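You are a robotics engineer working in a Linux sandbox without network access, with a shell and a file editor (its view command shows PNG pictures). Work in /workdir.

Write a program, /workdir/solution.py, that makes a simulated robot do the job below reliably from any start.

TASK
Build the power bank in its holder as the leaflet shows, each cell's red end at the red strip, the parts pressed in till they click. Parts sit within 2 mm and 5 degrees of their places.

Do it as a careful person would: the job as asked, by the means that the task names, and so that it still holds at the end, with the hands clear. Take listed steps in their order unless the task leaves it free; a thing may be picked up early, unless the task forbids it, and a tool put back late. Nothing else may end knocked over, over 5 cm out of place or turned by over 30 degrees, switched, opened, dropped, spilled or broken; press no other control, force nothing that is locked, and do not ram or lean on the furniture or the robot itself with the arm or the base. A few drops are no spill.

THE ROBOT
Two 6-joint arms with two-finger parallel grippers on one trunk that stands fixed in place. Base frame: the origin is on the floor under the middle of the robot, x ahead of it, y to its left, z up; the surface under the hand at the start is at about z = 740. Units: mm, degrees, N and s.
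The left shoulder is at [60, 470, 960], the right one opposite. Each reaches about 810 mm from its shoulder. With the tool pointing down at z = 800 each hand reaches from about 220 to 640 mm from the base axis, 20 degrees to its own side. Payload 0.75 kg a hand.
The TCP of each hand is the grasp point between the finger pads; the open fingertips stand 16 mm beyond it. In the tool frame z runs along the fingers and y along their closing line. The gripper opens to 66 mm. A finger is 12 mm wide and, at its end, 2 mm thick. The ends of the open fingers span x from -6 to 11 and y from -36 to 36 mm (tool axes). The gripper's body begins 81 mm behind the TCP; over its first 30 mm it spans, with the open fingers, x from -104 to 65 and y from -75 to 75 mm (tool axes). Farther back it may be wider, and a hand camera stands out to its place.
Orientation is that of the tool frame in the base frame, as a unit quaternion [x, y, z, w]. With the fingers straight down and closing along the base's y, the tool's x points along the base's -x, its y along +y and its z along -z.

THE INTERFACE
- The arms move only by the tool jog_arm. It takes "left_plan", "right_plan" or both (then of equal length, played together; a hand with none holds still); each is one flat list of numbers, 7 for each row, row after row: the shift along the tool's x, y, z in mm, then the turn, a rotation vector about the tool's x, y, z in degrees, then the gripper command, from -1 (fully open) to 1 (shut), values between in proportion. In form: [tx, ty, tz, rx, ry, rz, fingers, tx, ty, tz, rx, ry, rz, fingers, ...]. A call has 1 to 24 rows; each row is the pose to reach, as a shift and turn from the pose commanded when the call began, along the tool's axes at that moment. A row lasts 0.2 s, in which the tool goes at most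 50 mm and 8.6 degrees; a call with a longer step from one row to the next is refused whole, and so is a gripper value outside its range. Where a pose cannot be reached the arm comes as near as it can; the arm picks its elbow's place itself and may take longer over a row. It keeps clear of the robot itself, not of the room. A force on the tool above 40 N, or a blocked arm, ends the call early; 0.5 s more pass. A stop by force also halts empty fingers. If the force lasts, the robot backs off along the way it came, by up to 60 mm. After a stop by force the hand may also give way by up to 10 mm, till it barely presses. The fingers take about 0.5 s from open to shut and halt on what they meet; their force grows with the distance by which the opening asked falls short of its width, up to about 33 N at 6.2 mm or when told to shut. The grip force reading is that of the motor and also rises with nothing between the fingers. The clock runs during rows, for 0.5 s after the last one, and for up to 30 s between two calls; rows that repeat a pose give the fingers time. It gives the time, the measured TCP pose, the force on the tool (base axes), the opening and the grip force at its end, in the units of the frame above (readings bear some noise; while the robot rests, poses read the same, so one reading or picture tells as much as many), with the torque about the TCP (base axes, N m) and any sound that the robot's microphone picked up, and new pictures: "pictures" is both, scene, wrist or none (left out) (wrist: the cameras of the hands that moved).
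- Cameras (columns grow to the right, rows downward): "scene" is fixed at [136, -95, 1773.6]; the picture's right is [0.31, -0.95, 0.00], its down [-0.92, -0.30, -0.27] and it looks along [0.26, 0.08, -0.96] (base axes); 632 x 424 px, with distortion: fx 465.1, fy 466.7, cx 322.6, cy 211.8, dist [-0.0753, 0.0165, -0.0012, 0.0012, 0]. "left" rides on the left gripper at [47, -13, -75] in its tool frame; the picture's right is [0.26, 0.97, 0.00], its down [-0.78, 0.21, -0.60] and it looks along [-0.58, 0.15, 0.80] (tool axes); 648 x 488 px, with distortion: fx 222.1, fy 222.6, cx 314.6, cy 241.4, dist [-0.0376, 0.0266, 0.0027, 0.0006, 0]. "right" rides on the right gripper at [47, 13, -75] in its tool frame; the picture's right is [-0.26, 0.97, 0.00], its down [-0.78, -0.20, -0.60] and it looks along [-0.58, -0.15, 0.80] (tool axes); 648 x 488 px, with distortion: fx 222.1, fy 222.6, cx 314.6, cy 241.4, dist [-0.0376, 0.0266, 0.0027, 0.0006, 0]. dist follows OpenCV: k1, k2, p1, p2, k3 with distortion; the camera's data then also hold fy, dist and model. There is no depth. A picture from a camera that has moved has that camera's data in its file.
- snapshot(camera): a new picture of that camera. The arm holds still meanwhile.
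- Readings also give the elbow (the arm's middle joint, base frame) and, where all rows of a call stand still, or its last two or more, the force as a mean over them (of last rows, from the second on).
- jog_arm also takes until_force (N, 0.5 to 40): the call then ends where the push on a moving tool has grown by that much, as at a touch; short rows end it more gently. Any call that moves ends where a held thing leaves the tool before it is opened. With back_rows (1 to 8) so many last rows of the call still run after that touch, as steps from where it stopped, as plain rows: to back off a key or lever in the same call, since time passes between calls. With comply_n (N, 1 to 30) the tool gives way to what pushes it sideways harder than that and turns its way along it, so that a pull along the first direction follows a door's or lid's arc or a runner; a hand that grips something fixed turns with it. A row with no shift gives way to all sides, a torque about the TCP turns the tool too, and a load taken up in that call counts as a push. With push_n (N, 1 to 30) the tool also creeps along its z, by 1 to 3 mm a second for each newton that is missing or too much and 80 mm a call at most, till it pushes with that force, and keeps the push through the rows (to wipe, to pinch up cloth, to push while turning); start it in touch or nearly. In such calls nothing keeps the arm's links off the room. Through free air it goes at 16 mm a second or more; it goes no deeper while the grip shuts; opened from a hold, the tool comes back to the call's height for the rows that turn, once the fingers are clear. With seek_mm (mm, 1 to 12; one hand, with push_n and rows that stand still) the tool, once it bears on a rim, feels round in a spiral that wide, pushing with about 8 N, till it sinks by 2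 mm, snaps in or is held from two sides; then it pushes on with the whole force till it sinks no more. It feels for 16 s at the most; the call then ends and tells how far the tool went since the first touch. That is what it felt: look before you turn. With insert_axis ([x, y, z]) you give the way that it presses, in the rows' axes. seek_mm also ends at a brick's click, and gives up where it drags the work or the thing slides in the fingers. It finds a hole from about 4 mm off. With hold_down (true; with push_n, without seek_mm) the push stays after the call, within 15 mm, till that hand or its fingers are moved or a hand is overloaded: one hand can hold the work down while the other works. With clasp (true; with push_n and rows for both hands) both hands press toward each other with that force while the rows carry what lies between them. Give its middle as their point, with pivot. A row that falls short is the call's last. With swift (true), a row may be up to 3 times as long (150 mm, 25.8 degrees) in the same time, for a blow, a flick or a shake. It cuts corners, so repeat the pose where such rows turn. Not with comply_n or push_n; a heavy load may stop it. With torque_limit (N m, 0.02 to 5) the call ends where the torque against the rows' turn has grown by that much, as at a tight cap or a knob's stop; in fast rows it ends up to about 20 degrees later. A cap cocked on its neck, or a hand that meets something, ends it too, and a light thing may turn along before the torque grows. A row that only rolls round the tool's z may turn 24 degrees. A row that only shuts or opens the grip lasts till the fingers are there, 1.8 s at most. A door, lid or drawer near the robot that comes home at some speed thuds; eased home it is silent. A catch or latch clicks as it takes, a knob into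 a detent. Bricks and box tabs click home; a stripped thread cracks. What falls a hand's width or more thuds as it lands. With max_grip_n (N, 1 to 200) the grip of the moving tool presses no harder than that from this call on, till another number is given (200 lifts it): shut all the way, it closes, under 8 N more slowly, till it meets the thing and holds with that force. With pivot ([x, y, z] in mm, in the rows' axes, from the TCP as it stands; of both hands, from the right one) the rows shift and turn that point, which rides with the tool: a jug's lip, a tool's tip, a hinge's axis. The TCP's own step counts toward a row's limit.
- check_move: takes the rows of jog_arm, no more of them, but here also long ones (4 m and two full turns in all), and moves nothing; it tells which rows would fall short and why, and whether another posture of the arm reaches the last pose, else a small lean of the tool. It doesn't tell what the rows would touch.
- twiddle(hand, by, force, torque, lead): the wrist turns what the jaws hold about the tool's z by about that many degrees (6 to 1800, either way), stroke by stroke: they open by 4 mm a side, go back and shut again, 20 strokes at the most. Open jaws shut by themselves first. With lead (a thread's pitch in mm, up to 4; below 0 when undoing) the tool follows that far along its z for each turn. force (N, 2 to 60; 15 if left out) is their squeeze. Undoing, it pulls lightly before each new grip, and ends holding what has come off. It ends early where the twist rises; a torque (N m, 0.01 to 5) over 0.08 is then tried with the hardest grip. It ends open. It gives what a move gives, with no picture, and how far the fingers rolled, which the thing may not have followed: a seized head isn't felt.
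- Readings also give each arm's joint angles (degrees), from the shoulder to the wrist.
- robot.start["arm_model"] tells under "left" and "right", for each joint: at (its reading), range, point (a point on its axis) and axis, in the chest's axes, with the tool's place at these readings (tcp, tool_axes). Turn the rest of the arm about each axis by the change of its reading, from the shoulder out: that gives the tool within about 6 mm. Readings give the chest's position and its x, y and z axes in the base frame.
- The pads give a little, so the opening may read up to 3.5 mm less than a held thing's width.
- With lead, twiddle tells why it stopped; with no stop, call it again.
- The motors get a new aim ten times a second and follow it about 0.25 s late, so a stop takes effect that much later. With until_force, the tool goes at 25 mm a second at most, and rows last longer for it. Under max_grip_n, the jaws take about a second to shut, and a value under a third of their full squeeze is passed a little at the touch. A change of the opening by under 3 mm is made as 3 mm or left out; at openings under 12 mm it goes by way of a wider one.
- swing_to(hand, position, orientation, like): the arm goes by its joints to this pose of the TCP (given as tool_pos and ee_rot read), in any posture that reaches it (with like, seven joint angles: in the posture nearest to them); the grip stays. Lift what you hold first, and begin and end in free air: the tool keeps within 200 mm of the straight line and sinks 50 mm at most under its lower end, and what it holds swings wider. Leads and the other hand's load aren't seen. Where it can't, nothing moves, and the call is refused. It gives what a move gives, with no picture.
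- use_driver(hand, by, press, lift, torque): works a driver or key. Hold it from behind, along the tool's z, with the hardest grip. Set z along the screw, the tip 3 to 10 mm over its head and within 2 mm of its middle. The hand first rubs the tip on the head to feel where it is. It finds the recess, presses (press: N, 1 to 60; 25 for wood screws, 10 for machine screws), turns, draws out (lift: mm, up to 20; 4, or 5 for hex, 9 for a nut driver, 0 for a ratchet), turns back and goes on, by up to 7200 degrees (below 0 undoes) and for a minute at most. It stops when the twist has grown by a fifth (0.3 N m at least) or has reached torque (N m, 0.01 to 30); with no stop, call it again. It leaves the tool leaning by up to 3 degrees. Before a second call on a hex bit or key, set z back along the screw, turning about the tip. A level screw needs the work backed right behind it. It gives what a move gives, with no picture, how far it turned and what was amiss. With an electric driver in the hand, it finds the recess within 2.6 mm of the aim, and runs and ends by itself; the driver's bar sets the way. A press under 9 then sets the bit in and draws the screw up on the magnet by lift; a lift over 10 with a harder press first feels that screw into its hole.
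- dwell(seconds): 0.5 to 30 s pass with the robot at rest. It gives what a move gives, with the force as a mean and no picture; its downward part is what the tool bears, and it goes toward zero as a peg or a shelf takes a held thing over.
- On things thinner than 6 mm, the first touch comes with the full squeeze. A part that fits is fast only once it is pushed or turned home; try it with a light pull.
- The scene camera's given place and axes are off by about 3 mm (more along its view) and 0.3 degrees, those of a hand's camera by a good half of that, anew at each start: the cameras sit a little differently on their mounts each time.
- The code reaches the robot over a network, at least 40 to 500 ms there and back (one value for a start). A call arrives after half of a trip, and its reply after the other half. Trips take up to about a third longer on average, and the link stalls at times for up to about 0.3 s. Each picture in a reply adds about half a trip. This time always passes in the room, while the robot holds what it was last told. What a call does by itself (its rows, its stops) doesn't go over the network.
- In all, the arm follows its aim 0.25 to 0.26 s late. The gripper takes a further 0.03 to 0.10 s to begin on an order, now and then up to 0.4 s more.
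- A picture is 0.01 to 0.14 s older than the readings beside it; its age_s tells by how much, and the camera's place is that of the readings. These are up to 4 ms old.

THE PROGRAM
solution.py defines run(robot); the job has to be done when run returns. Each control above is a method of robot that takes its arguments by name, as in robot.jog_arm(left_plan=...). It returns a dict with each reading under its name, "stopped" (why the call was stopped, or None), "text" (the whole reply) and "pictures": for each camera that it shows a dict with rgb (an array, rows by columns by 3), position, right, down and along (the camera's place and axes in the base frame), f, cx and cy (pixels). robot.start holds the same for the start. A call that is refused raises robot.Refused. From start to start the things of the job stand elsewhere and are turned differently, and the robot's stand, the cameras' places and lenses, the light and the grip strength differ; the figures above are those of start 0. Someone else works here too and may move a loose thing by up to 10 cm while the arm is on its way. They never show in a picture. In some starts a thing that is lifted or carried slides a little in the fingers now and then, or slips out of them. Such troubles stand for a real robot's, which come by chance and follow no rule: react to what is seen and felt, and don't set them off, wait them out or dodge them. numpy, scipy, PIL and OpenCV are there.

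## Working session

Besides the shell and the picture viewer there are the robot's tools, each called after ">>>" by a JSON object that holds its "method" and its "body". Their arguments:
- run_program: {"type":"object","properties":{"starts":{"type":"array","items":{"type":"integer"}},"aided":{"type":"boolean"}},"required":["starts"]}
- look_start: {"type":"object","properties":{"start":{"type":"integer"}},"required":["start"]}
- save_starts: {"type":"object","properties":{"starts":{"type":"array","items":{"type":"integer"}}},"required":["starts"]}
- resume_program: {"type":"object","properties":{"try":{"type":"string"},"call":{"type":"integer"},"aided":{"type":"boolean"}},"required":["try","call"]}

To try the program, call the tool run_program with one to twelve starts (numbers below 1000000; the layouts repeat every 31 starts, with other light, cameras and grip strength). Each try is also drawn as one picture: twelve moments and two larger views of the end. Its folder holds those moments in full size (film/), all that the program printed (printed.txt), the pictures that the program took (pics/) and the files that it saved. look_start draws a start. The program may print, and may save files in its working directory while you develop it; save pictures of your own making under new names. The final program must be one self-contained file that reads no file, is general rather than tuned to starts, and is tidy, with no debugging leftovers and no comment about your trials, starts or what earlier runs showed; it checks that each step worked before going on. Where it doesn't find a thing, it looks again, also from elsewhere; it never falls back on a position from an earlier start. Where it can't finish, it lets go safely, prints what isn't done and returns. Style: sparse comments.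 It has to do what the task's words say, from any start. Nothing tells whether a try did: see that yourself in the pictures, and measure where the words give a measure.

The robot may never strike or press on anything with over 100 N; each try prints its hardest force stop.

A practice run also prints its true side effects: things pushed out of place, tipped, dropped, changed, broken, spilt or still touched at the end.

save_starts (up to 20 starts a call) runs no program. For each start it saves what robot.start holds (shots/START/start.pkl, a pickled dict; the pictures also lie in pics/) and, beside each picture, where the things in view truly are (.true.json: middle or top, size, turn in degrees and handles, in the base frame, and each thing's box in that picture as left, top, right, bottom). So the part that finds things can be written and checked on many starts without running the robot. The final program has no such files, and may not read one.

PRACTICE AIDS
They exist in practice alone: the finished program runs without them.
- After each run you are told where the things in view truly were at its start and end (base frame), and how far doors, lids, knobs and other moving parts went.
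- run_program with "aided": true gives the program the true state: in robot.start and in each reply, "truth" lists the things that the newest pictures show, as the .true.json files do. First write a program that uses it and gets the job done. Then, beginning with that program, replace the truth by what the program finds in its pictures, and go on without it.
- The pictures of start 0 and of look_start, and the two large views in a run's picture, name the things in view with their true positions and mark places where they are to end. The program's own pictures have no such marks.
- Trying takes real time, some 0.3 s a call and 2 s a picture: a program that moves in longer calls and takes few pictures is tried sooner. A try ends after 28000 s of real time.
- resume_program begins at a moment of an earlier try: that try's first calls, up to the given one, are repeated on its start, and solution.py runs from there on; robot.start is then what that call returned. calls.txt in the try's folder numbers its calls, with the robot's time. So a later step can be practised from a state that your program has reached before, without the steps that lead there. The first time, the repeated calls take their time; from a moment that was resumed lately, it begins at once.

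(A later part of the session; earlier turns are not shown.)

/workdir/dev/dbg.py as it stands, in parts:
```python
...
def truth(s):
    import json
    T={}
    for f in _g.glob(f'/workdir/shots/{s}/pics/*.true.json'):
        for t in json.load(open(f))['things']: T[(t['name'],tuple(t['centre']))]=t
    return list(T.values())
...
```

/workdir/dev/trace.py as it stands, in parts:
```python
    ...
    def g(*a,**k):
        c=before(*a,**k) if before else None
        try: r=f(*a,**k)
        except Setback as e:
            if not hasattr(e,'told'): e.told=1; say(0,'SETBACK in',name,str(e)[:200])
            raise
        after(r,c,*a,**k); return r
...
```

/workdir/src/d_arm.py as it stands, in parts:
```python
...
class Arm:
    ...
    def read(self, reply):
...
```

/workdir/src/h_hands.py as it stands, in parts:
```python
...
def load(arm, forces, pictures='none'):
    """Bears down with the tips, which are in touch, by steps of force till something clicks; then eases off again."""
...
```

```bash
cd /workdir; cat src/h_hands.py src/j_job.py; for f in dev/trace.py dev/rec.py dev/r1.py dev/r2.py dev/r3.py dev/dbg.py dev/pre.py dev/build.py dev/ed.py e mk /tmp/v.py; do echo "## $f"; cat $f; done
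```

```text
# ---------------------------------------------------------------- taking and leaving parts

FORCES = (10, 17, 24, 31, 38)
DITHERS = np.array([(0, 0, 0), (0, 0, 0), (0.7, 0, 0), (-0.7, 0, 0), (0, 0.7, 0), (0, -0.7, 0), (0, 0, 0)])


def hover(arm, T, height):
    """Joint angles above a pose, drawn in toward the shoulder where the arm would be too straight."""
    inward = unit((arm.shoulder - T[:3, 3]) * (1, 1, 0))
    q = arm.joints_for(np.array([shifted(T, Z * height + inward * d) for d in range(0, 60, 3)]))
    return q[(strain(q) + np.arange(len(q)) * 0.5).argmin()]


def glide(arm, T, pictures='none', step=5, free=True):
    return move({arm: arm.line(T, step)}, pictures, free)


def rise(arm, height, pictures='none'):
    """Straight up out of the work, then on to a height."""
    path = np.vstack([arm.line(shifted(arm.tool, Z * min(height, 18)), 5), hover(arm, arm.tool, height)])
    return move({arm: path}, pictures, free=False)


def settle_at(arm, T, within=0.6, tries=3):
    for _ in range(tries):
        if norm(arm.tip - apply(T, TIP)) > within:
            move({arm: arm.joints_for(T)})


def squeeze(arm, grip, pictures='none'):
    arm.grip = grip
    return send({arm: [arm.aim] * 3}, pictures)


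def let_go(arm, room=8):
    part = arm.held
    part.T, arm.held = arm.tool @ arm.hold, None
    squeeze(arm, arm.width + room)


def in_hand(arm, loose):
    axes = arm.tool[:3, :3].T
    return freedom([arm.held], arm.tip, axes * [[1.5 * loose], [0.2], [1.5 * loose]], axes * [[0.7], [3 * loose], [0.7]])


def check_grip(arm):
    if not arm.width - 4 < arm.opening < arm.width + 2.5 or arm.opening < 0.4:
        raise Setback(f'the {arm.held.name} is not in the fingers as it should be')


def find_hold(bench, arm, loose=1.0):
    """Fits the held part in the hand's picture."""
    check_grip(arm)
    view, part = bench.view(arm), arm.held
    for size, reaches in ((loose, (10, 5, 3)), (3, (30, 10, 5, 3))):
        Fit([(view, bench.scene([part]))], [in_hand(arm, size)], reaches)
        if share(part) > 0.35:
            arm.hold = inv(arm.tool) @ part.T
            return
    raise Setback(f'the {part.name} is not seen in the fingers')


def take_bearing(bench, arm, marks, size=1.0):
    """Fits the given things and the held part in the hand's picture, and corrects the arm's pose by them."""
    view, held = bench.view(arm), [arm.held] if arm.held else []
    camera, places = view.T, [b.T for b in marks]
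    freedoms = [freedom([view] + view.fingers + held, arm.tip, size, size / 3)] + [in_hand(arm, 0.4) for _ in held] + \
               [freedom([b], b.middle, 0.5 if b is bench.holder else 0.25, (0, 0, 0.3)) for b in marks[1:]]
    Fit([(view, bench.scene(marks + held))], freedoms, (20, 8, 3) if size > 2 else (9, 5, 3))
    anchor = places[0] @ inv(marks[0].T)
    for body, T in zip(marks, places):
        body.T = T
    if sum(b.support for b in marks) < max(100, 0.25 * sum(b.seen for b in marks)):
        return False
    if held and share(arm.held) > 0.3:
        arm.hold = inv(view.T @ inv(camera) @ arm.tool) @ arm.held.T
    arm.local = anchor @ view.T @ inv(camera) @ arm.local
    return True


def pick(bench, part, step, giver=None):
    arm, views = step.arm, []
    part.T = part.kind.likes(giver.tool @ giver.hold if giver else part.T, step.T)
    others = bench.things(part) + (hand(giver.tool, giver.opening) if giver else [])
    back = -(part.T @ step.grip)[:3, 2]
    arm.grip = min(step.width + 24, OPEN)
    bench.travel(arm, hover(arm, shifted(part.T @ step.grip, back * 35), 0 if giver else 15), 'wrist')
    for size, height in ((4, 15), (1.5, 5)):
        views.append(bench.view(arm))
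        views[-1].cover(others)
        refine(part, views, others, size, (20, 8, 3) if size > 2 else (10, 5, 3))
        if part.score < 0.5:
            raise Setback(f'the {part.name} is not where it was')
        arm.grip = step.width + 9
        glide(arm, shifted(part.T @ step.grip, (back if giver else Z) * height), 'wrist' if size > 2 else 'none')
    goal = part.T @ step.grip
    settle_at(arm, shifted(goal, (back if giver else Z) * 5), 1.2, 1)
    glide(arm, goal, step=3)
    settle_at(arm, goal, 0.9, 2)
    off = inv(arm.tool) @ goal
    off = shifted(turned(np.eye(4), Y * turn_of(off), TIP), (apply(off, TIP) - TIP) * (1, 0, 1))
    arm.held, arm.hold, arm.width = part, off @ inv(step.grip), step.width
    squeeze(arm, 0)
    check_grip(arm)
    if giver:
        let_go(giver, 14)
        glide(giver, giver.tool @ pose(-Z * 45), step=10, free=False)
        bench.park(giver)
    rise(arm, 5 if giver else 35, 'wrist')
    find_hold(bench, arm)


def hand_over(bench, part, step):
    bench.travel(step.arm, step.T @ inv(step.arm.hold))
    check_grip(step.arm)
    pick(bench, part, step.taker, step.arm)


def rest(bench, part, step):
    """Puts the held part down on the lid, to take it anew."""
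    arm = step.arm
    bench.travel(arm, hover(arm, step.T @ inv(arm.hold), 15), 'wrist')
    check_grip(arm)
    take_bearing(bench, arm, [bench.named('lid')], 3)
    glide(arm, shifted(step.T, Z * 4) @ inv(arm.hold))
    glide(arm, shifted(step.T, -Z * 0.8) @ inv(arm.hold), step=2, free=False)
    let_go(arm, 10)
    part.T = resting(part.shape, part.T, apply(step.T, part.shape.points)[:, 2].min())
    rise(arm, 35)


def load(arm, forces, pictures='none'):
    """Bears down with the tips, which are in touch, by steps of force till something clicks; then eases off again."""
    start, lead, low = arm.aim, arm.give(arm.q, -Z), 0
    try:
        for force in forces:
            if not arm.clicked:
                send({arm: start + np.outer(np.linspace(low, force, 4)[1:], lead)}, pictures)
                low = force
        send({arm: start + np.outer((low / 2, 0), lead)})
    except Setback:
        pass


def press(bench, arm, part, place):
    """Presses a part home that lies in its place."""
    top = apply(place, (0, 0, part.shape.high[2])) if part.name != 'cell' else place[:3, 3] + Z * 8.1
    T = shifted(arm.tool, top - arm.tip)
    T = shifted(T, Z * 5 * abs(T[2, 0]))
    arm.grip = 8 if part.name == 'cell' else 0
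    glide(arm, shifted(T, Z * 8), 'wrist')
    take_bearing(bench, arm, bench.landmarks())
    glide(arm, shifted(T, Z * 4), step=2)
    settle_at(arm, shifted(T, Z * 4))
    glide(arm, shifted(T, -Z * 2), step=2, free=False)
    load(arm, FORCES)
    rise(arm, 20)


def line_up(bench, arm, marks, T):
    """Brings the held part to a pose by what the camera shows."""
    for _ in range(2):
        check_grip(arm)
        take_bearing(bench, arm, marks)
        goal = T @ inv(arm.hold)
        if norm((arm.tip - apply(goal, TIP)) * (1, 1, 0.3)) < 0.8 and gap(arm.tool, goal)[1] < 1:
            return
        glide(arm, goal, step=3)
        settle_at(arm, goal, 0.7, 2)


def offset_in_touch(bench, arm, marks, place):
    """How far the held part is from its place; since it touches, it cannot be lower than that."""
    take_bearing(bench, arm, marks)
    T = arm.tool @ arm.hold
    ray = apply(T, arm.held.shape.middle) - arm.camera_at(arm.q)[:3, 3]
    T = shifted(T, ray / ray[2] * np.clip(place[2, 3] + 0.3 - T[2, 3], 0, 2.5))
    arm.hold = inv(arm.tool) @ T
    return T[:3, 3] - place[:3, 3]


def seat(bench, part, step):
    arm, entry, marks, hold = step.arm, part.kind.entry, bench.landmarks(part), step.arm.hold
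    bench.travel(arm, hover(arm, step.T @ inv(hold), entry + 22), 'wrist')
    find_hold(bench, arm)
    if max(np.divide(gap(hold, arm.hold), (3, 6))) > 1:
        raise Setback(f'the {part.name} has shifted in the fingers')
    if not take_bearing(bench, arm, marks, 3):
        raise Setback('the shell is not seen')
    place = part.kind.likes(step.T, step.T @ inv(hold) @ arm.hold)
    drop = drop_for(bench, part, step.T @ step.grip, arm.width) if part.name == 'cell' else 0
    glide(arm, shifted(place, Z * (entry + 8)) @ inv(arm.hold), 'wrist')
    arm.clicked, pushes = False, 0
    for dither in DITHERS:
        line_up(bench, arm, marks, shifted(place, dither + Z * (entry + 2.5)))
        glide(arm, shifted(place, dither + Z * (drop - 2.5)) @ inv(arm.hold), step=2, free=False)
        load(arm, [5])
        off = offset_in_touch(bench, arm, marks, place)
        if arm.clicked or norm(off[:2]) < 2 and off[2] < drop + 3:
            load(arm, [] if drop else FORCES)
            pushes += 1
            if arm.clicked or drop or pushes > 2 and norm(offset_in_touch(bench, arm, marks, place)) < 1.3:
                break
        glide(arm, shifted(arm.tool, Z * (entry + 4 - off[2])), 'wrist', 3, False)
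    else:
        raise Setback(f'the {part.name} does not go in')
    let_go(arm, 4)
    part.T = place
    rise(arm, 20)
    arm.swing(arm.aim)
    if not arm.clicked:
        press(bench, arm, part, place)
    part.seated = arm.clicked
    rise(arm, 30)


# ---------------------------------------------------------------- the job

def put_in(bench, part, place):
    for _ in range(8):
        steps = Planner(bench, part, bench.shell.T @ place).plan()
        if steps is None:
            raise Setback(f'no way to take the {part.name} to its place')
        step = steps[0]
        bench.park(bench.other(step.arm))
        {'pick': pick, 'rest': rest, 'pass': hand_over, 'seat': seat}[step.what](bench, part, step)
        if step.what == 'seat':
            return
## dev/trace.py


NAMES={'red contact strip':'red strip','white contact strip':'white strip','protection board':'guard','round cell':'cell','charger board':'charger','charge gauge':'gauge','power button':'button','torch module':'torch','upper shell':'lid'}
def last_truth():
    for n,k,r in LOG[::-1]:
        if r.get('pictures') and 'truth' in r: return r['truth']
    return []
def tr(part):
    t=[x for x in last_truth() if NAMES.get(x['name'])==part.name]
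    if not t: return ''
    x=min(t,key=lambda x:norm(part.middle-x['centre'])); return 'true %s t%d y%d'%(np.array(x['centre']).astype(int),x['tilt'],x['yaw'])
def ps(p): return '%s z%s h%.0f'%(p.middle.round(1),p.T[:3,2].round(2),heading(p.T[:3,0]))
VERB=[1]
def say(level,*a):
    if level<=VERB[0]: print(calls(),*a)
def traced(name,after,before=None):
    obj,_,attr=name.rpartition('.'); f=getattr(globals()[obj],attr) if obj else globals()[attr]
    def g(*a,**k):
        c=before(*a,**k) if before else None
        try: r=f(*a,**k)
        except Setback as e:
            if not hasattr(e,'told'): e.told=1; say(0,'SETBACK in',name,str(e)[:200])
            raise
        after(r,c,*a,**k); return r
    setattr(globals()[obj],attr,g) if obj else globals().__setitem__(attr,g)
def tilt_of(T): return angle_between(T[:3,2],-Z)
traced('Planner.plan',lambda r,c,s:say(1,'PLAN',s.part.name,r and ' '.join('%s:%s/%.0f'%(x.what,x.arm.side[0],tilt_of(x.T@x.grip)) for x in r)))
traced('find_hold',lambda r,c,b,a,*_:say(2,' hold d',(apply(a.hold@inv(c),TIP)-TIP).round(1),turn_of(a.hold@inv(c)).round(1),'sh %.2f op %.1f'%(share(a.held),a.opening),tr(a.held)),lambda b,a,*_:a.hold)
def _tb(r,c,b,a,m,*_):
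    s=''
    if a.held:
        T=a.tool@a.hold; P=min((b.shell.T@p for n,p in STEPS if n==a.held.name),key=lambda P:norm(P[:3,3]-T[:3,3])); P=a.held.kind.likes(P,T)
        s='rel %s %s sh %.2f %s'%((T[:3,3]-P[:3,3]).round(1),turn_of(T@inv(P)).round(1),share(a.held),tr(a.held))
    say(2,' bearing',r,(a.tip-c).round(1),'sh %.2f'%(sum(x.support for x in m)/(1+sum(x.seen for x in m))),s)
traced('take_bearing',_tb,lambda b,a,*_:a.tip)
traced('load',lambda r,c,a,f,*_:f and say(1+(len(f)==1),' load',a.clicked,len(LOG)-c[1]-1,(a.tip-c[0]).round(1),LOG[-2][2][a.side+'_wrist_force'],a.reply['stopped'] or ''),lambda a,*_:(a.tip,len(LOG)))
traced('offset_in_touch',lambda r,c,b,a,*_:say(1,' touch',r.round(1),tr(a.held)))
traced('Bench.examine',lambda r,c,b,p:say(1,'EXAMINE',p.name,r,ps(p),tr(p)))
traced('pick',lambda r,c,b,p,*a:say(2,' picked'))
traced('check_grip',lambda *a:0)
traced('Bench.look',lambda r,c,b,t,*a,**k:say(2,' look',unit(t-r.T[:3,3]).round(2),'%.0f'%norm(t-r.T[:3,3])))
_refine=refine
def refine(part,views,*a,**k):
    import sys
    T=part.T; m=part.middle; _refine(part,views,*a,**k)
    if sys._getframe(1).f_code.co_name=='examine' and VERB[0]>2: print('   way',part.T[:3,2].round(1),part.T[:3,0].round(1),'%.2f %.2f'%(part.score,share(part)))
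    if sys._getframe(1).f_code.co_name=='pick': say(2,' refit',(part.middle-m).round(1),turn_of(part.T@inv(T)).round(0),'sc %.2f sh %.2f'%(part.score,share(part)),ps(part),tr(part))
def from_truth(b,things):
    red=[t for t in things if 'red con' in t['name']][0]['centre']
    d=b.holder.T[:3,3]-(485 if red[0]<610 else 535, round((red[1]-250)/50)*50+15,740); print('holder',b.holder.T[:3,3],d)
    for t in things:
        n=NAMES.get(t['name'])
        if not n: continue
        T=flat(0,0,0,t['yaw']+(90 if n in ('cell','charger','lid','gauge','torch') else 0))
        if n in('gauge','torch','button'): T=T@ON_FACE
        T[:3,3]=np.array(t['centre'])+d-T[:3,:3]@SHAPES[n].middle
        b.parts.append(Part(n,resting(SHAPES[n],T,max(740,t['foot_top_z'][0]))))
def opening(robot):
    b=Bench(robot)
    for A in b.arms: A.swing(A.aim); b.park(A); b.find_mount(A)
    b.find_holder()
    for A in b.arms: b.tour(A)
    b.survey(); return b
traced('Bench.__init__',lambda r,c,b,*a:BENCH.append(b))
## dev/rec.py


import pickle, time, os, copy, glob
np.set_printoptions(precision=2, suppress=True, linewidth=200)
LOG = []; STATES = {}; BENCH = []; BASE = [0]
def calls(): return BASE[0] + len(LOG) - 1
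class Rec:
    def __init__(s, r): s.r = r; s.start = r.start; s.Refused = r.Refused; LOG.append(('start', {}, r.start))
    def __getattr__(s, n):
        def f(**k):
            if BENCH: STATES[calls()] = state(BENCH[0])
            x = getattr(s.r, n)(**k)
            if n != 'check_move': LOG.append((n, k, x))
            return x
        return f
def dump(**k):
    if BENCH: STATES[calls()] = state(BENCH[0])
    pickle.dump(STATES, open('states.pkl', 'wb'))
    log = [(n, a, dict(r, pictures={c: dict(p, rgb=cv2.imencode('.jpg', p['rgb'], [1, 97, cv2.IMWRITE_JPEG_SAMPLING_FACTOR, cv2.IMWRITE_JPEG_SAMPLING_FACTOR_444])[1]) for c, p in r.get('pictures', {}).items()})) for n, a, r in LOG]
    pickle.dump(dict(k, log=log, base=BASE[0]), open('log.pkl', 'wb'))
def state(b):
    return dict(calls=calls(), holder=b.holder.T, shell=b.shell.T, sight=[(s[0].side, *s[1:]) for s in b.sightings], parts=[(p.name, p.T, p.seated) for p in b.parts],
              arms=[dict({k: copy.deepcopy(v) for k, v in a.__dict__.items() if k not in ('reply', 'robot', 'held')}, held=b.parts.index(a.held) if a.held in b.parts else None) for a in b.arms])
def restore(b, st):
    b.holder.T = st['holder']; b.shell.T = st.get('shell', st['holder']); b.sightings = [(b.arms[s[0] == 'right'], *s[1:]) for s in st['sight']]
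    b.parts = [Part(n, T) for n, T, _ in st['parts']]
    for p, (_, _, s) in zip(b.parts, st['parts']): p.seated = s
    for a, d in zip(b.arms, st['arms']): a.__dict__.update(copy.deepcopy(d)); a.held = None if d['held'] is None else b.parts[d['held']]
def resumed(robot, run, call):
    b = Bench(robot); d = glob.glob('/workdir/runs/%03d_*' % run if isinstance(run, int) else '/workdir/runs/' + run)[0]
    st = pickle.load(open(d + '/states.pkl', 'rb'))[call] if isinstance(call, int) else pickle.load(open(d + '/' + call + '.pkl', 'rb'))
    restore(b, st); BASE[0] = st['calls']; return b
## dev/r1.py
def run(robot):
    robot=Rec(robot); VERB[0]=2
    try:
        t=time.time(); b=opening(robot); print('holder',b.holder.T[:3,3],len(b.sightings),'cpu %.0f'%time.process_time(),' | '.join('%s %.2f'%(p.name[:5],p.score) for p in b.parts))
        save(b,'a')
        for k,(name,place) in enumerate(STEPS[:1]):
            part=next(p for p in b.parts if p.name==name and not p.seated)
            b.examine(part); put_in(b,part,place); save(b,'s%d'%k)
    finally: dump()
## dev/r2.py
def run(robot):
    robot=Rec(robot); VERB[0]=CFG.get('v',2)
    try:
        b=resumed(robot,*CFG['st'])
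        for k in CFG['steps']:
            name,place=STEPS[k]
            part=min((p for p in b.parts if p.name==name and not p.seated),key=lambda p:norm(p.middle-b.holder.middle)-1e4*any(a.held is p for a in b.arms))
            if not any(a.held for a in b.arms): b.examine(part)
            put_in(b,part,place); print(calls(),'DONE',name,part.seated)
    finally: dump()
## dev/r3.py
def run(robot):
    robot=Rec(robot); VERB[0]=1
    try:
        b=resumed(robot,33,314); A=b.arms[1]
        for y,z in ((10,900),(-100,900),(10,830),(-100,830)):
            t=np.array([b.holder.T[0,3]+250,b.holder.T[1,3]+y+50,z]); best=None
            for tilt in range(30,100,10):
              for roll in range(-180,180,15):
                for d in (130,160,190,220):
                    T=pointed(A,t,tilt,roll,-20); cam=T@A.mount; ray=cam[:3,:3]@unit(np.array([0,-.3,1])); T=shifted(T,t-ray*d-cam[:3,3]); q=A.joints_for(T)
                    c=strain(q)/3+angle_between(ray,np.array([1,0,-.4]))/10+d/50+99*(lowest(hand(T,0))<790)
                    if best is None or c<best[0]: best=c,q
            b.travel(A,best[1],'wrist')
    finally: dump()
## dev/dbg.py
import sys,pickle,time; sys.path.insert(0,'/workdir/dev')
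from mont import mont
import numpy as np, cv2
np.set_printoptions(precision=2,suppress=True,linewidth=200)
def overlay(view,bodies,scale=2,crop=None,gam=.7,m=None):
    im=(255*(view.rgb.clip(0,255)/255.)**gam).astype(np.uint8)
    im=cv2.resize(im,None,fx=scale,fy=scale,interpolation=cv2.INTER_CUBIC)
    if m is None: m=view.edge_points(bodies,3000); good=np.ones(len(m['n']),bool)
    else: good=m['good']
    px=(view.pixels(m['n'])+.5)*scale-.5
    for p,g in zip(px,good): cv2.circle(im,tuple(int(round(v*16)) for v in p),8,(255,255,0) if g else (255,0,255),-1,cv2.LINE_8,4)
    if crop is not None:
        c,w,h=crop; c=view.project(c)*scale; x=int(np.clip(c[0]-w/2,0,im.shape[1]-w)); y=int(np.clip(c[1]-h/2,0,im.shape[0]-h)); im=im[y:y+h,x:x+w]
    return im
def paramfit(build,p,keys,fits,pick,prior=2.0):
    """one Gauss-Newton step on shape parameters with the fits' freedoms eliminated; build(p)->list of shapes, pick(body)->index or None"""
    base=build(p); D=[]
    for k in keys:
        q=type(p)(p); q[k]+=1e-3; D.append([(a.points-b.points)/1e-3 for a,b in zip(build(q),base)])
    H=np.eye(len(keys))/prior**2; g=np.zeros(len(keys))
    for fit in fits:
        Js,Ks,r,w=[],[],[],[]
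        for m in fit.matches:
            K=np.zeros((len(m['J']),len(keys)))
            for b,body in enumerate(m['bodies']):
                j=pick(body)
                if j is None: continue
                i=m['body']==b; s=body.shape; e=m['edge'][i]; u=(s.span[e,0]+(s.span[e,1]-s.span[e,0])*m['u'][i])[:,None]
                for k in range(len(keys)):
                    d=D[k][j][s.ends[e,0]]*(1-u)+D[k][j][s.ends[e,1]]*u
                    K[i,k]=((d@body.T[:3,:3].T)*m['pull'][i]).sum(1)
            ww=m['quality']*np.exp(-.5*(m['miss']/1.0)**2); t=ww.sum(1)
            Js.append(m['J']);Ks.append(K);r.append((ww*m['miss']).sum(1)/(t+1e-9));w.append(m['weight']*t/(t+.15))
        if not Js: continue
        J,K,r,w=map(np.concatenate,(Js,Ks,r,w))
        A=(J.T*w)@J+np.eye(J.shape[1]); B=(J.T*w)@K
        H+=(K.T*w)@K-B.T@np.linalg.solve(A,B); g+=(K.T*w)@r-B.T@np.linalg.solve(A,(J.T*w)@r-fit.theta)
    d=np.linalg.solve(H,g)
    for k,v in zip(keys,d): p[k]=float(p[k]+v)
    return dict(zip(keys,np.sqrt(np.diag(np.linalg.inv(H)))))
def show(p,sd=None): print(','.join(f'{k}={v:.2f}'+(f'[{sd[k]:.1f}]' if sd and sd.get(k,0)>.1 else '') for k,v in p.items()))
def crop(view,c,half,scale,gam=.8):
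    p=view.project(np.array(c,float)); M=np.array([[-scale,0,(p[0]+half)*scale],[0,-scale,(p[1]+half)*scale]])
    return cv2.warpAffine((255*(view.rgb.clip(0,255)/255.)**gam).astype(np.uint8),M,(int(2*half*scale),)*2,flags=cv2.INTER_CUBIC)
class P(dict):
    __getattr__=dict.__getitem__
def arm_of(reply,side):
    class R: start=reply
    return Arm(R,side)
def replay_aims(D,side):
    """yields (index,name,q before,q,aim,previous row's aim)"""
    A=arm_of(D['log'][0][2],side); T=linkage(A.shoulder,A.q)[2]
    for i,(n,k,r) in enumerate(D['log']):
        if n=='swing_to' and k['hand']==side: prev=T; T=pose(k['position'],Rotation.from_quat(k['orientation']).as_matrix())
        elif n=='jog_arm' and side+'_plan' in k:
            rows=np.reshape(k[side+'_plan'],(-1,7)); Ts=[T]+[T@pose(x[:3],turn(x[3:6])) for x in rows]; T=Ts[-1]
            prev=next((t for t in Ts[::-1] if max(gap(t,T))>1e-3),T)
        else: continue
        q0=A.q; A.read(r); yield i,n,q0,A.q,angles(A.shoulder,T),angles(A.shoulder,prev)
        if r['stopped']: T=linkage(A.shoulder,A.q)[2]
NAMES={'red contact strip':'red strip','white contact strip':'white strip','protection board':'guard','round cell':'cell','charger board':'charger','charge gauge':'gauge','power button':'button','torch module':'torch','upper shell':'lid'}
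def truth(s):
    import json
    T={}
    for f in _g.glob(f'/workdir/shots/{s}/pics/*.true.json'):
        for t in json.load(open(f))['things']: T[(t['name'],tuple(t['centre']))]=t
    return list(T.values())
def rundir(run): return _g.glob('/workdir/runs/'+(run if '_' in str(run) else '%03d_*'%int(run)))[0]
def load(run):
    D=pickle.load(open(rundir(run)+'/log.pkl','rb'))
    for _,_,r in D['log']:
        for p in r.get('pictures',{}).values():
            if p['rgb'].ndim<3: p['rgb']=cv2.imdecode(p['rgb'],1)
    if os.path.exists(rundir(run)+'/states.pkl'): D['states']=pickle.load(open(rundir(run)+'/states.pkl','rb'))
    return D
exec(open('/workdir/dev/rec.py').read())
def bench_at(D,call):
    b=Bench(type('R',(),dict(start=D['log'][0][2],Refused=KeyError))); restore(b,D['states'][call])
    for a in b.arms: a.reply=D['log'][call-D['base']][2]
    return b
def bench_of(D,run,name):
    b=Bench(type('R',(),dict(start=D['log'][0][2],Refused=KeyError))); restore(b,pickle.load(open(rundir(run)+f'/{name}.pkl','rb'))); return b
def views_of(D,b,idx):
    out=[]
    for k,i in idx:
        if k=='scene': continue
        A=b.arms[k=='right']; r=D['log'][i][2]; A.read(r); v=View(r['pictures'][k],A.camera_at(A.q),fingers=hand(A.tool,A.opening)[:2]); v.side=k; out.append(v)
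    return out
def ortho(v,T,hx,hy,z,s=3):
    g=np.stack(np.meshgrid(np.arange(hy,-hy,-1/s),np.arange(hx,-hx,-1/s))[::-1],-1); P=apply(T,np.concatenate([g,np.full(g.shape[:2]+(1,),z)],-1))
    return cv2.remap(v.rgb,v.project(P).astype(np.float32),None,cv2.INTER_CUBIC)
## dev/pre.py
import glob as _g
for _f in sorted(_g.glob('/workdir/src/*.py'))+['/workdir/dev/dbg.py']: exec(compile(open(_f).read(),_f,'exec'))
## dev/build.py
"""python dev/build.py [extra dev files...]: concatenates src/ and the extras into solution.py"""
import glob,sys
open('/workdir/solution.py','w').write(''.join(open(f).read() for f in sorted(glob.glob('/workdir/src/*.py'))+sys.argv[1:]))
## dev/ed.py
def sub(f,a,b,n=1):
    f='/workdir/'+f if not f.startswith('/') else f
    s=open(f).read(); assert a in s,(f,a[:60]); open(f,'w').write(s.replace(a,b,n))
def between(f,a,b,new):
    """replaces from marker a up to (not including) marker b; b=None is the end of file"""
    f='/workdir/'+f
    s=open(f).read(); i=s.index(a); j=len(s) if b is None else s.index(b,i+1); open(f,'w').write(s[:i]+new+s[j:])
A,B,C,D,E,F,G,H,I,J=['src/'+n+'.py' for n in 'a_geom b_models c_vision d_arm e_parts f_bench g_plan h_hands i_lid j_job'.split()]
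## e
#!/bin/bash
(cat /workdir/dev/ed.py; cat) | python -
## mk
#!/bin/bash
# mk runner "cfg dict"
cd /workdir; echo "CFG=dict($2)" > /tmp/cfg.py; python dev/build.py dev/rec.py dev/trace.py /tmp/cfg.py dev/$1.py; python -c "import solution"
## /tmp/v.py
exec(open('/workdir/dev/pre.py').read())
# usage: v.py run call,call,... [half scale cols]   (nearest earlier picture of each call)
D=load(sys.argv[1]); base=D['base']; ims=[]; lab=[]
half=int(sys.argv[3]) if len(sys.argv)>3 else 70; sc=float(sys.argv[4]) if len(sys.argv)>4 else 3
for c in map(int,sys.argv[2].split(',')):
    while not D['log'][c-base][2].get('pictures'): c-=1
    n,k,r=D['log'][c-base]
    for side,p in r.get('pictures',{}).items():
        v=View(p,MOUNTS.get(side)); ims.append(crop(v,TIP+Z*3,half,sc) if half else cv2.resize(p['rgb'][::-1,::-1],None,fx=sc,fy=sc)); lab.append(c)
mont(ims,min(len(ims),int(sys.argv[5]) if len(sys.argv)>5 else 3),'/tmp/v.png',labels=lab)
```

```bash
cd /workdir; ls runs | tail -8; ls runs/033_start7 runs/033_start7/film | head -40; cat runs/033_start7/printed.txt | tail -40; ls start0 start0/pics
```

```text
028_start7
029_start7
030_start7
031_start7
032_start7
033_start7
034_start7
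035_start7
runs/033_start7:
calls.txt
film
film.png
log.pkl
pics
printed.txt
solution.py
states.pkl

runs/033_start7/film:
00_577s.png
01_577s.png
02_609s.png
03_609s.png
04_609s.png
05_642s.png
06_642s.png
07_676s.png
08_676s.png
09_676s.png
10_710s.png
11_710s.png
228 EXAMINE guard True [ 529.1 -247.5  753.2] z[-0.02  0.02  1.  ] h73 true [ 523 -247  754] t0 y-107
228 PLAN guard pick:r/17 seat:r/16
237 PLAN guard seat:r/17
247  touch [0.3 0.9 0.3] true [536 -84 768] t2 y0
253  load False 5 [-0.9 -1.1  0.1] [-3.9, -5.3, 34.1] 
265  touch [0.2 0.9 0.3] true [536 -84 768] t2 y0
271  load False 5 [-0.4 -0.3 -0.2] [3.5, 3.2, 33.8] 
280  touch [2.2 1.2 2.9] true [538 -84 772] t7 y0
291  touch [-0.2  0.5  0.3] true [535 -85 769] t4 y0
297  load False 5 [ 0.3  0.6 -0.2] [2.4, 1.8, 34.4] 
298  touch [-0.2  0.6  0.3] true [535 -84 769] t3 y0
312  load False 5 [-0.3  1.  -0.4] [4.0, 5.1, 37.1] 
314 DONE False
start0:
pics

start0/pics:
000_left.json
000_left.png
000_right.json
000_right.png
000_scene.json
000_scene.png
```

View /workdir/runs/033_start7/film.png

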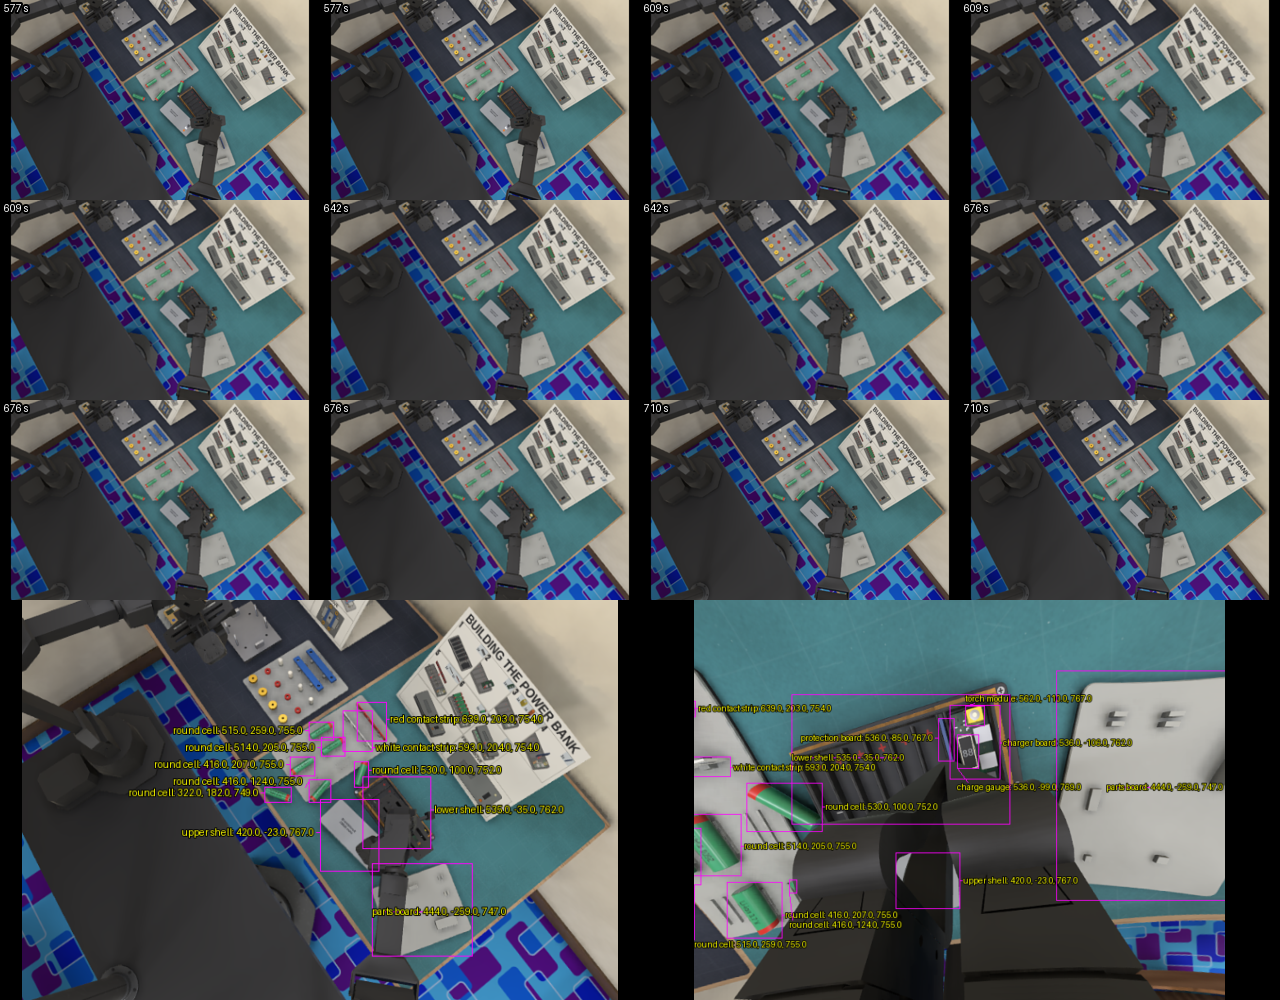

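```bash
cd /workdir; python - <<'EOF'
exec(open('/workdir/dev/pre.py').read())
D=load(33)
for i,(n,k,r) in enumerate(D['log']):
    if 'truth' in r and r.get('pictures'):
        last=r
for t in last['truth']: print(t)
print(last['text'][:1500])
EOF
```

```text
{'name': 'red contact strip', 'centre': [639.0, 203.0, 754.0], 'size': [130.0, 2.0, 17.0], 'yaw': -91.0, 'tilt': 0, 'foot_top_z': [746.0, 763.0]}
{'name': 'white contact strip', 'centre': [593.0, 204.0, 754.0], 'size': [130.0, 2.0, 17.0], 'yaw': -91.0, 'tilt': 0, 'foot_top_z': [746.0, 763.0]}
{'name': 'protection board', 'centre': [536.0, -85.0, 767.0], 'size': [60.0, 3.0, 17.0], 'yaw': 0.0, 'tilt': 0, 'foot_top_z': [758.0, 775.0]}
{'name': 'round cell', 'centre': [322.0, 182.0, 749.0], 'size': [18.0, 65.0, 18.0], 'yaw': -146.0, 'tilt': 0, 'foot_top_z': [740.0, 758.0]}
{'name': 'round cell', 'centre': [416.0, 207.0, 755.0], 'size': [18.0, 65.0, 18.0], 'yaw': 89.0, 'tilt': 3, 'foot_top_z': [746.0, 765.0]}
{'name': 'round cell', 'centre': [416.0, 124.0, 755.0], 'size': [18.0, 65.0, 18.0], 'yaw': 104.0, 'tilt': 6, 'foot_top_z': [745.0, 765.0]}
{'name': 'round cell', 'centre': [515.0, 259.0, 755.0], 'size': [18.0, 65.0, 18.0], 'yaw': -91.0, 'tilt': 3, 'foot_top_z': [746.0, 765.0]}
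{'name': 'round cell', 'centre': [514.0, 205.0, 755.0], 'size': [18.0, 65.0, 18.0], 'yaw': -91.0, 'tilt': 3, 'foot_top_z': [746.0, 765.0]}
{'name': 'round cell', 'centre': [530.0, 100.0, 752.0], 'size': [18.0, 65.0, 18.0], 'yaw': 130.0, 'tilt': 141, 'foot_top_z': [736.0, 768.0]}
{'name': 'charger board', 'centre': [536.0, -107.0, 762.0], 'size': [30.0, 66.0, 8.0], 'yaw': -90.0, 'tilt': 0, 'foot_top_z': [758.0, 766.0]}
{'name': 'charge gauge', 'centre': [536.0, -99.0, 769.0], 'size': [11.0, 26.0, 16.0], 'yaw': -90.0, 'tilt': 0, 'foot_top_z': [761.0, 778.0]}
{'name': 'torch module', 'centre': [562.0, -111.0, 767.0], 'size': [12.0, 10.0, 14.0], 'yaw': 90.0, 'tilt': 0, 'foot_top_z': [760.0, 774.0]}
{'name': 'upper shell', 'centre': [420.0, -23.0, 767.0], 'size': [184.0, 78.0, 13.0], 'yaw': -81.0, 'tilt': 0, 'foot_top_z': [760.0, 773.0]}
{'name': 'lower shell', 'centre': [535.0, -36.0, 762.0], 'size': [184.0, 78.0, 12.0], 'yaw': -90.0, 'tilt': 0, 'foot_top_z': [756.0, 768.0]}
{'name': 'parts board', 'centre': [420.0, -23.0, 756.0], 'size': [150.0, 60.0, 31.0], 'yaw': -79.0, 'tilt': 0, 'foot_top_z': [740.0, 771.0]}
{'name': 'parts board', 'centre': [444.0, -259.0, 747.0], 'size': [170.0, 200.0, 15.0], 'yaw': -107.0, 'tilt': 0, 'foot_top_z': [740.0, 755.0]}
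t: 692.3
left_tool_pos: [387.2, 470.6, 991.3]
left_ee_rot: [0.755, 0.65, 0.062, 0.057]
left_wrist_force: [-0.6, 1.0, 0.0]
left_ft_torque: [0.01, 0.0, 0.01]
left_opening: 19.4
left_grip_force: 0.1
left_joint angles: [-0.4, -10.5, 0.0, 115.5, 0.4, 65.3, -99.2]
left_elbow: [63.9, 470.0, 1265.9]
right_tool_pos: [527.9, -88.3, 798.9]
right_ee_rot: [0.985, 0.002, 0.17, 0.027]
right_wrist_force: [-11.1, -9.6, 2.4]
right_ft_torque: [-0.03, 0.12, -0.14]
right_opening: 0.0
right_grip_force: 25.8
right_joint angles: [44.4, 54.2, 0.0, 55.4, -18.5, 59.5, -128.0]
right_elbow: [258.9, -276.1, 1086.9]
right joints allow a turn about the tool's z of: [300.0, -40.0]
chest position: [0.0, 0.0, 960.0]
chest axes: [[1.0, 0.0, 0.0], [0.0, 1.0, 0.0], [0.0, 0.0, 1.0]]
```

```bash
cd /workdir; python - <<'EOF'
exec(open('/workdir/dev/pre.py').read())
for s in range(31):
    T=truth(s); g=lambda n:[t for t in T if t['name']==n]
    sh=g('lower shell'); l=g('upper shell'); r=g('red contact strip'); w=g('white contact strip'); p=g('protection board'); c=g('charger board')
    f=lambda t:'%4d %4d y%4d t%d'%(t[0]['centre'][0],t[0]['centre'][1],t[0]['yaw'],t[0]['tilt']) if t else ' '*17
    print('%2d'%s,'sh',f(sh)[:9],'lid',f(l),'| red',f(r),'| wh',f(w),'| gd',f(p),'| ch',f(c))
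EOF
```

```text
 0 sh           lid  321  -87 y-102 t0 | red  578  150 y -90 t0 | wh  532  150 y -90 t0 | gd  436 -268 y -80 t0 | ch  424 -354 y -84 t0
 1 sh           lid  415  -78 y -81 t0 | red  629  192 y -88 t0 | wh  584  190 y -89 t4 | gd  549 -252 y -93 t0 | ch  518 -333 y -97 t0
 2 sh  535   15 lid  359   29 y -95 t0 | red  659  247 y -90 t0 | wh  613  247 y -90 t0 | gd  656 -185 y -93 t0 | ch  625 -267 y -96 t0
 3 sh  535  -35 lid  375  -78 y -98 t0 | red  628  200 y -90 t0 | wh  582  200 y -90 t0 | gd  628 -230 y -85 t0 | ch  609 -315 y -89 t0
 4 sh  485   65 lid  312   98 y -92 t0 | red  578  300 y -90 t0 | wh  532  300 y -90 t0 | gd  516 -134 y -88 t0 | ch  493 -219 y -91 t0
 5 sh           lid  299  108 y -95 t0 | red  573  317 y -89 t0 | wh  527  316 y -89 t0 | gd  504 -122 y -86 t0 | ch  483 -207 y -89 t0
 6 sh           lid  353  -16 y -87 t0 | red  648  206 y -86 t0 | wh  602  203 y -86 t0 | gd  611 -220 y -84 t0 | ch  592 -305 y -88 t0
 7 sh  535  -35 lid  420  -23 y -81 t0 | red  639  203 y -91 t0 | wh  593  204 y -91 t0 | gd  524 -246 y-108 t0 | ch  473 -317 y-111 t0
 8 sh           lid  348  -18 y -98 t0 | red  628  200 y -90 t0 | wh  582  200 y -90 t0 | gd  595 -254 y -95 t0 | ch  561 -335 y -99 t0
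 9 sh  485  -35 lid  317  -59 y -87 t0 | red  577  188 y -88 t0 | wh  532  186 y -88 t10 | gd  546 -247 y -91 t0 | ch  517 -329 y -95 t0
10 sh           lid  310  -35 y -92 t0 | red  578  250 y -90 t0 | wh  532  250 y -90 t0 | gd  549 -209 y -91 t0 | ch  521 -291 y -95 t0
11 sh           lid  318  -10 y -94 t0 | red  597  238 y -92 t0 | wh  551  240 y -92 t0 | gd  577 -169 y -85 t0 | ch  558 -254 y -88 t0
12 sh  485   65 lid  320   61 y-104 t0 | red  586  284 y -94 t0 | wh  541  288 y -94 t0 | gd  562 -120 y -85 t0 | ch  542 -205 y -89 t0
13 sh           lid  352  -14 y -90 t0 | red  628  200 y -90 t0 | wh  582  200 y -90 t0 | gd  629 -208 y -83 t0 | ch  613 -294 y -86 t0
14 sh           lid  334  -84 y -92 t0 | red  600  233 y -94 t0 | wh  555  236 y -94 t0 | gd  579 -174 y -86 t0 | ch  557 -258 y -90 t0
15 sh  535  -35 lid  372  -44 y -95 t0 | red  628  200 y -90 t0 | wh  582  200 y -90 t0 | gd  564 -212 y -83 t0 | ch  546 -298 y -87 t0
16 sh           lid  341  -72 y -97 t0 | red  614  207 y -90 t0 | wh  568  207 y -90 t0 | gd  591 -214 y -91 t0 | ch  563 -297 y -95 t0
17 sh           lid  322   17 y-107 t0 | red  590  246 y -87 t0 | wh  544  244 y -87 t0 | gd  526 -188 y -92 t0 | ch  496 -270 y -96 t0
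18 sh  535 -135 lid  388 -146 y -71 t0 | red  638   94 y -90 t0 | wh  592   95 y -90 t0 | gd  655 -312 y -81 t0 | ch  641 -398 y -85 t0
19 sh  535  -35 lid  370  -13 y -82 t0 | red  628  200 y -90 t0 | wh  582  200 y -90 t0 | gd  575 -238 y-101 t0 | ch  532 -314 y-105 t0
20 sh           lid  328   31 y-108 t0 | red  578  250 y -90 t0 | wh  532  250 y -90 t0 | gd  539 -190 y -90 t0 | ch  512 -273 y -94 t0
21 sh           lid  391  -42 y -86 t0 | red  650  201 y -91 t0 | wh  604  202 y -91 t0 | gd  505 -217 y -81 t0 | ch  492 -303 y -85 t0
22 sh           lid  369  -72 y-111 t0 | red  628  250 y -90 t0 | wh  582  250 y -90 t0 | gd  633 -205 y -93 t0 | ch  602 -286 y -97 t0
23 sh           lid  358  -15 y-112 t0 | red  599  194 y -92 t0 | wh  553  195 y -92 t0 | gd  564 -208 y -73 t0 | ch  563 -295 y -77 t0
24 sh  535   65 lid  402   65 y -90 t0 | red  628  300 y -90 t0 | wh  582  300 y -90 t0 | gd  606 -150 y-105 t0 | ch  558 -223 y-109 t0
25 sh           lid  357   80 y -80 t0 | red  628  350 y -90 t0 | wh  582  350 y -90 t0 | gd  585  -98 y -92 t0 | ch  555 -180 y -96 t0
26 sh  485   15 lid  351    6 y -75 t0 | red  597  251 y -90 t0 | wh  551  251 y -90 t0 | gd  556 -163 y -86 t0 | ch  534 -248 y -90 t0
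27 sh           lid  342    8 y -94 t0 | red  614  206 y -91 t0 | wh  568  207 y -91 t0 | gd  568 -249 y-103 t0 | ch  523 -324 y-107 t0
28 sh           lid  300  -46 y -86 t0 | red  602  194 y -86 t0 | wh  556  191 y -86 t0 | gd  521 -251 y -90 t0 | ch  494 -334 y -94 t0
29 sh  535  -35 lid  395  -49 y -98 t0 | red  640  187 y -92 t0 | wh  595  189 y -92 t5 | gd  524 -250 y -95 t0 | ch  490 -330 y -99 t0
30 sh           lid  375    5 y-125 t0 | red  630  251 y -90 t0 | wh  584  251 y -90 t0 | gd  587 -197 y -91 t0 | ch  558 -280 y -95 t0
```

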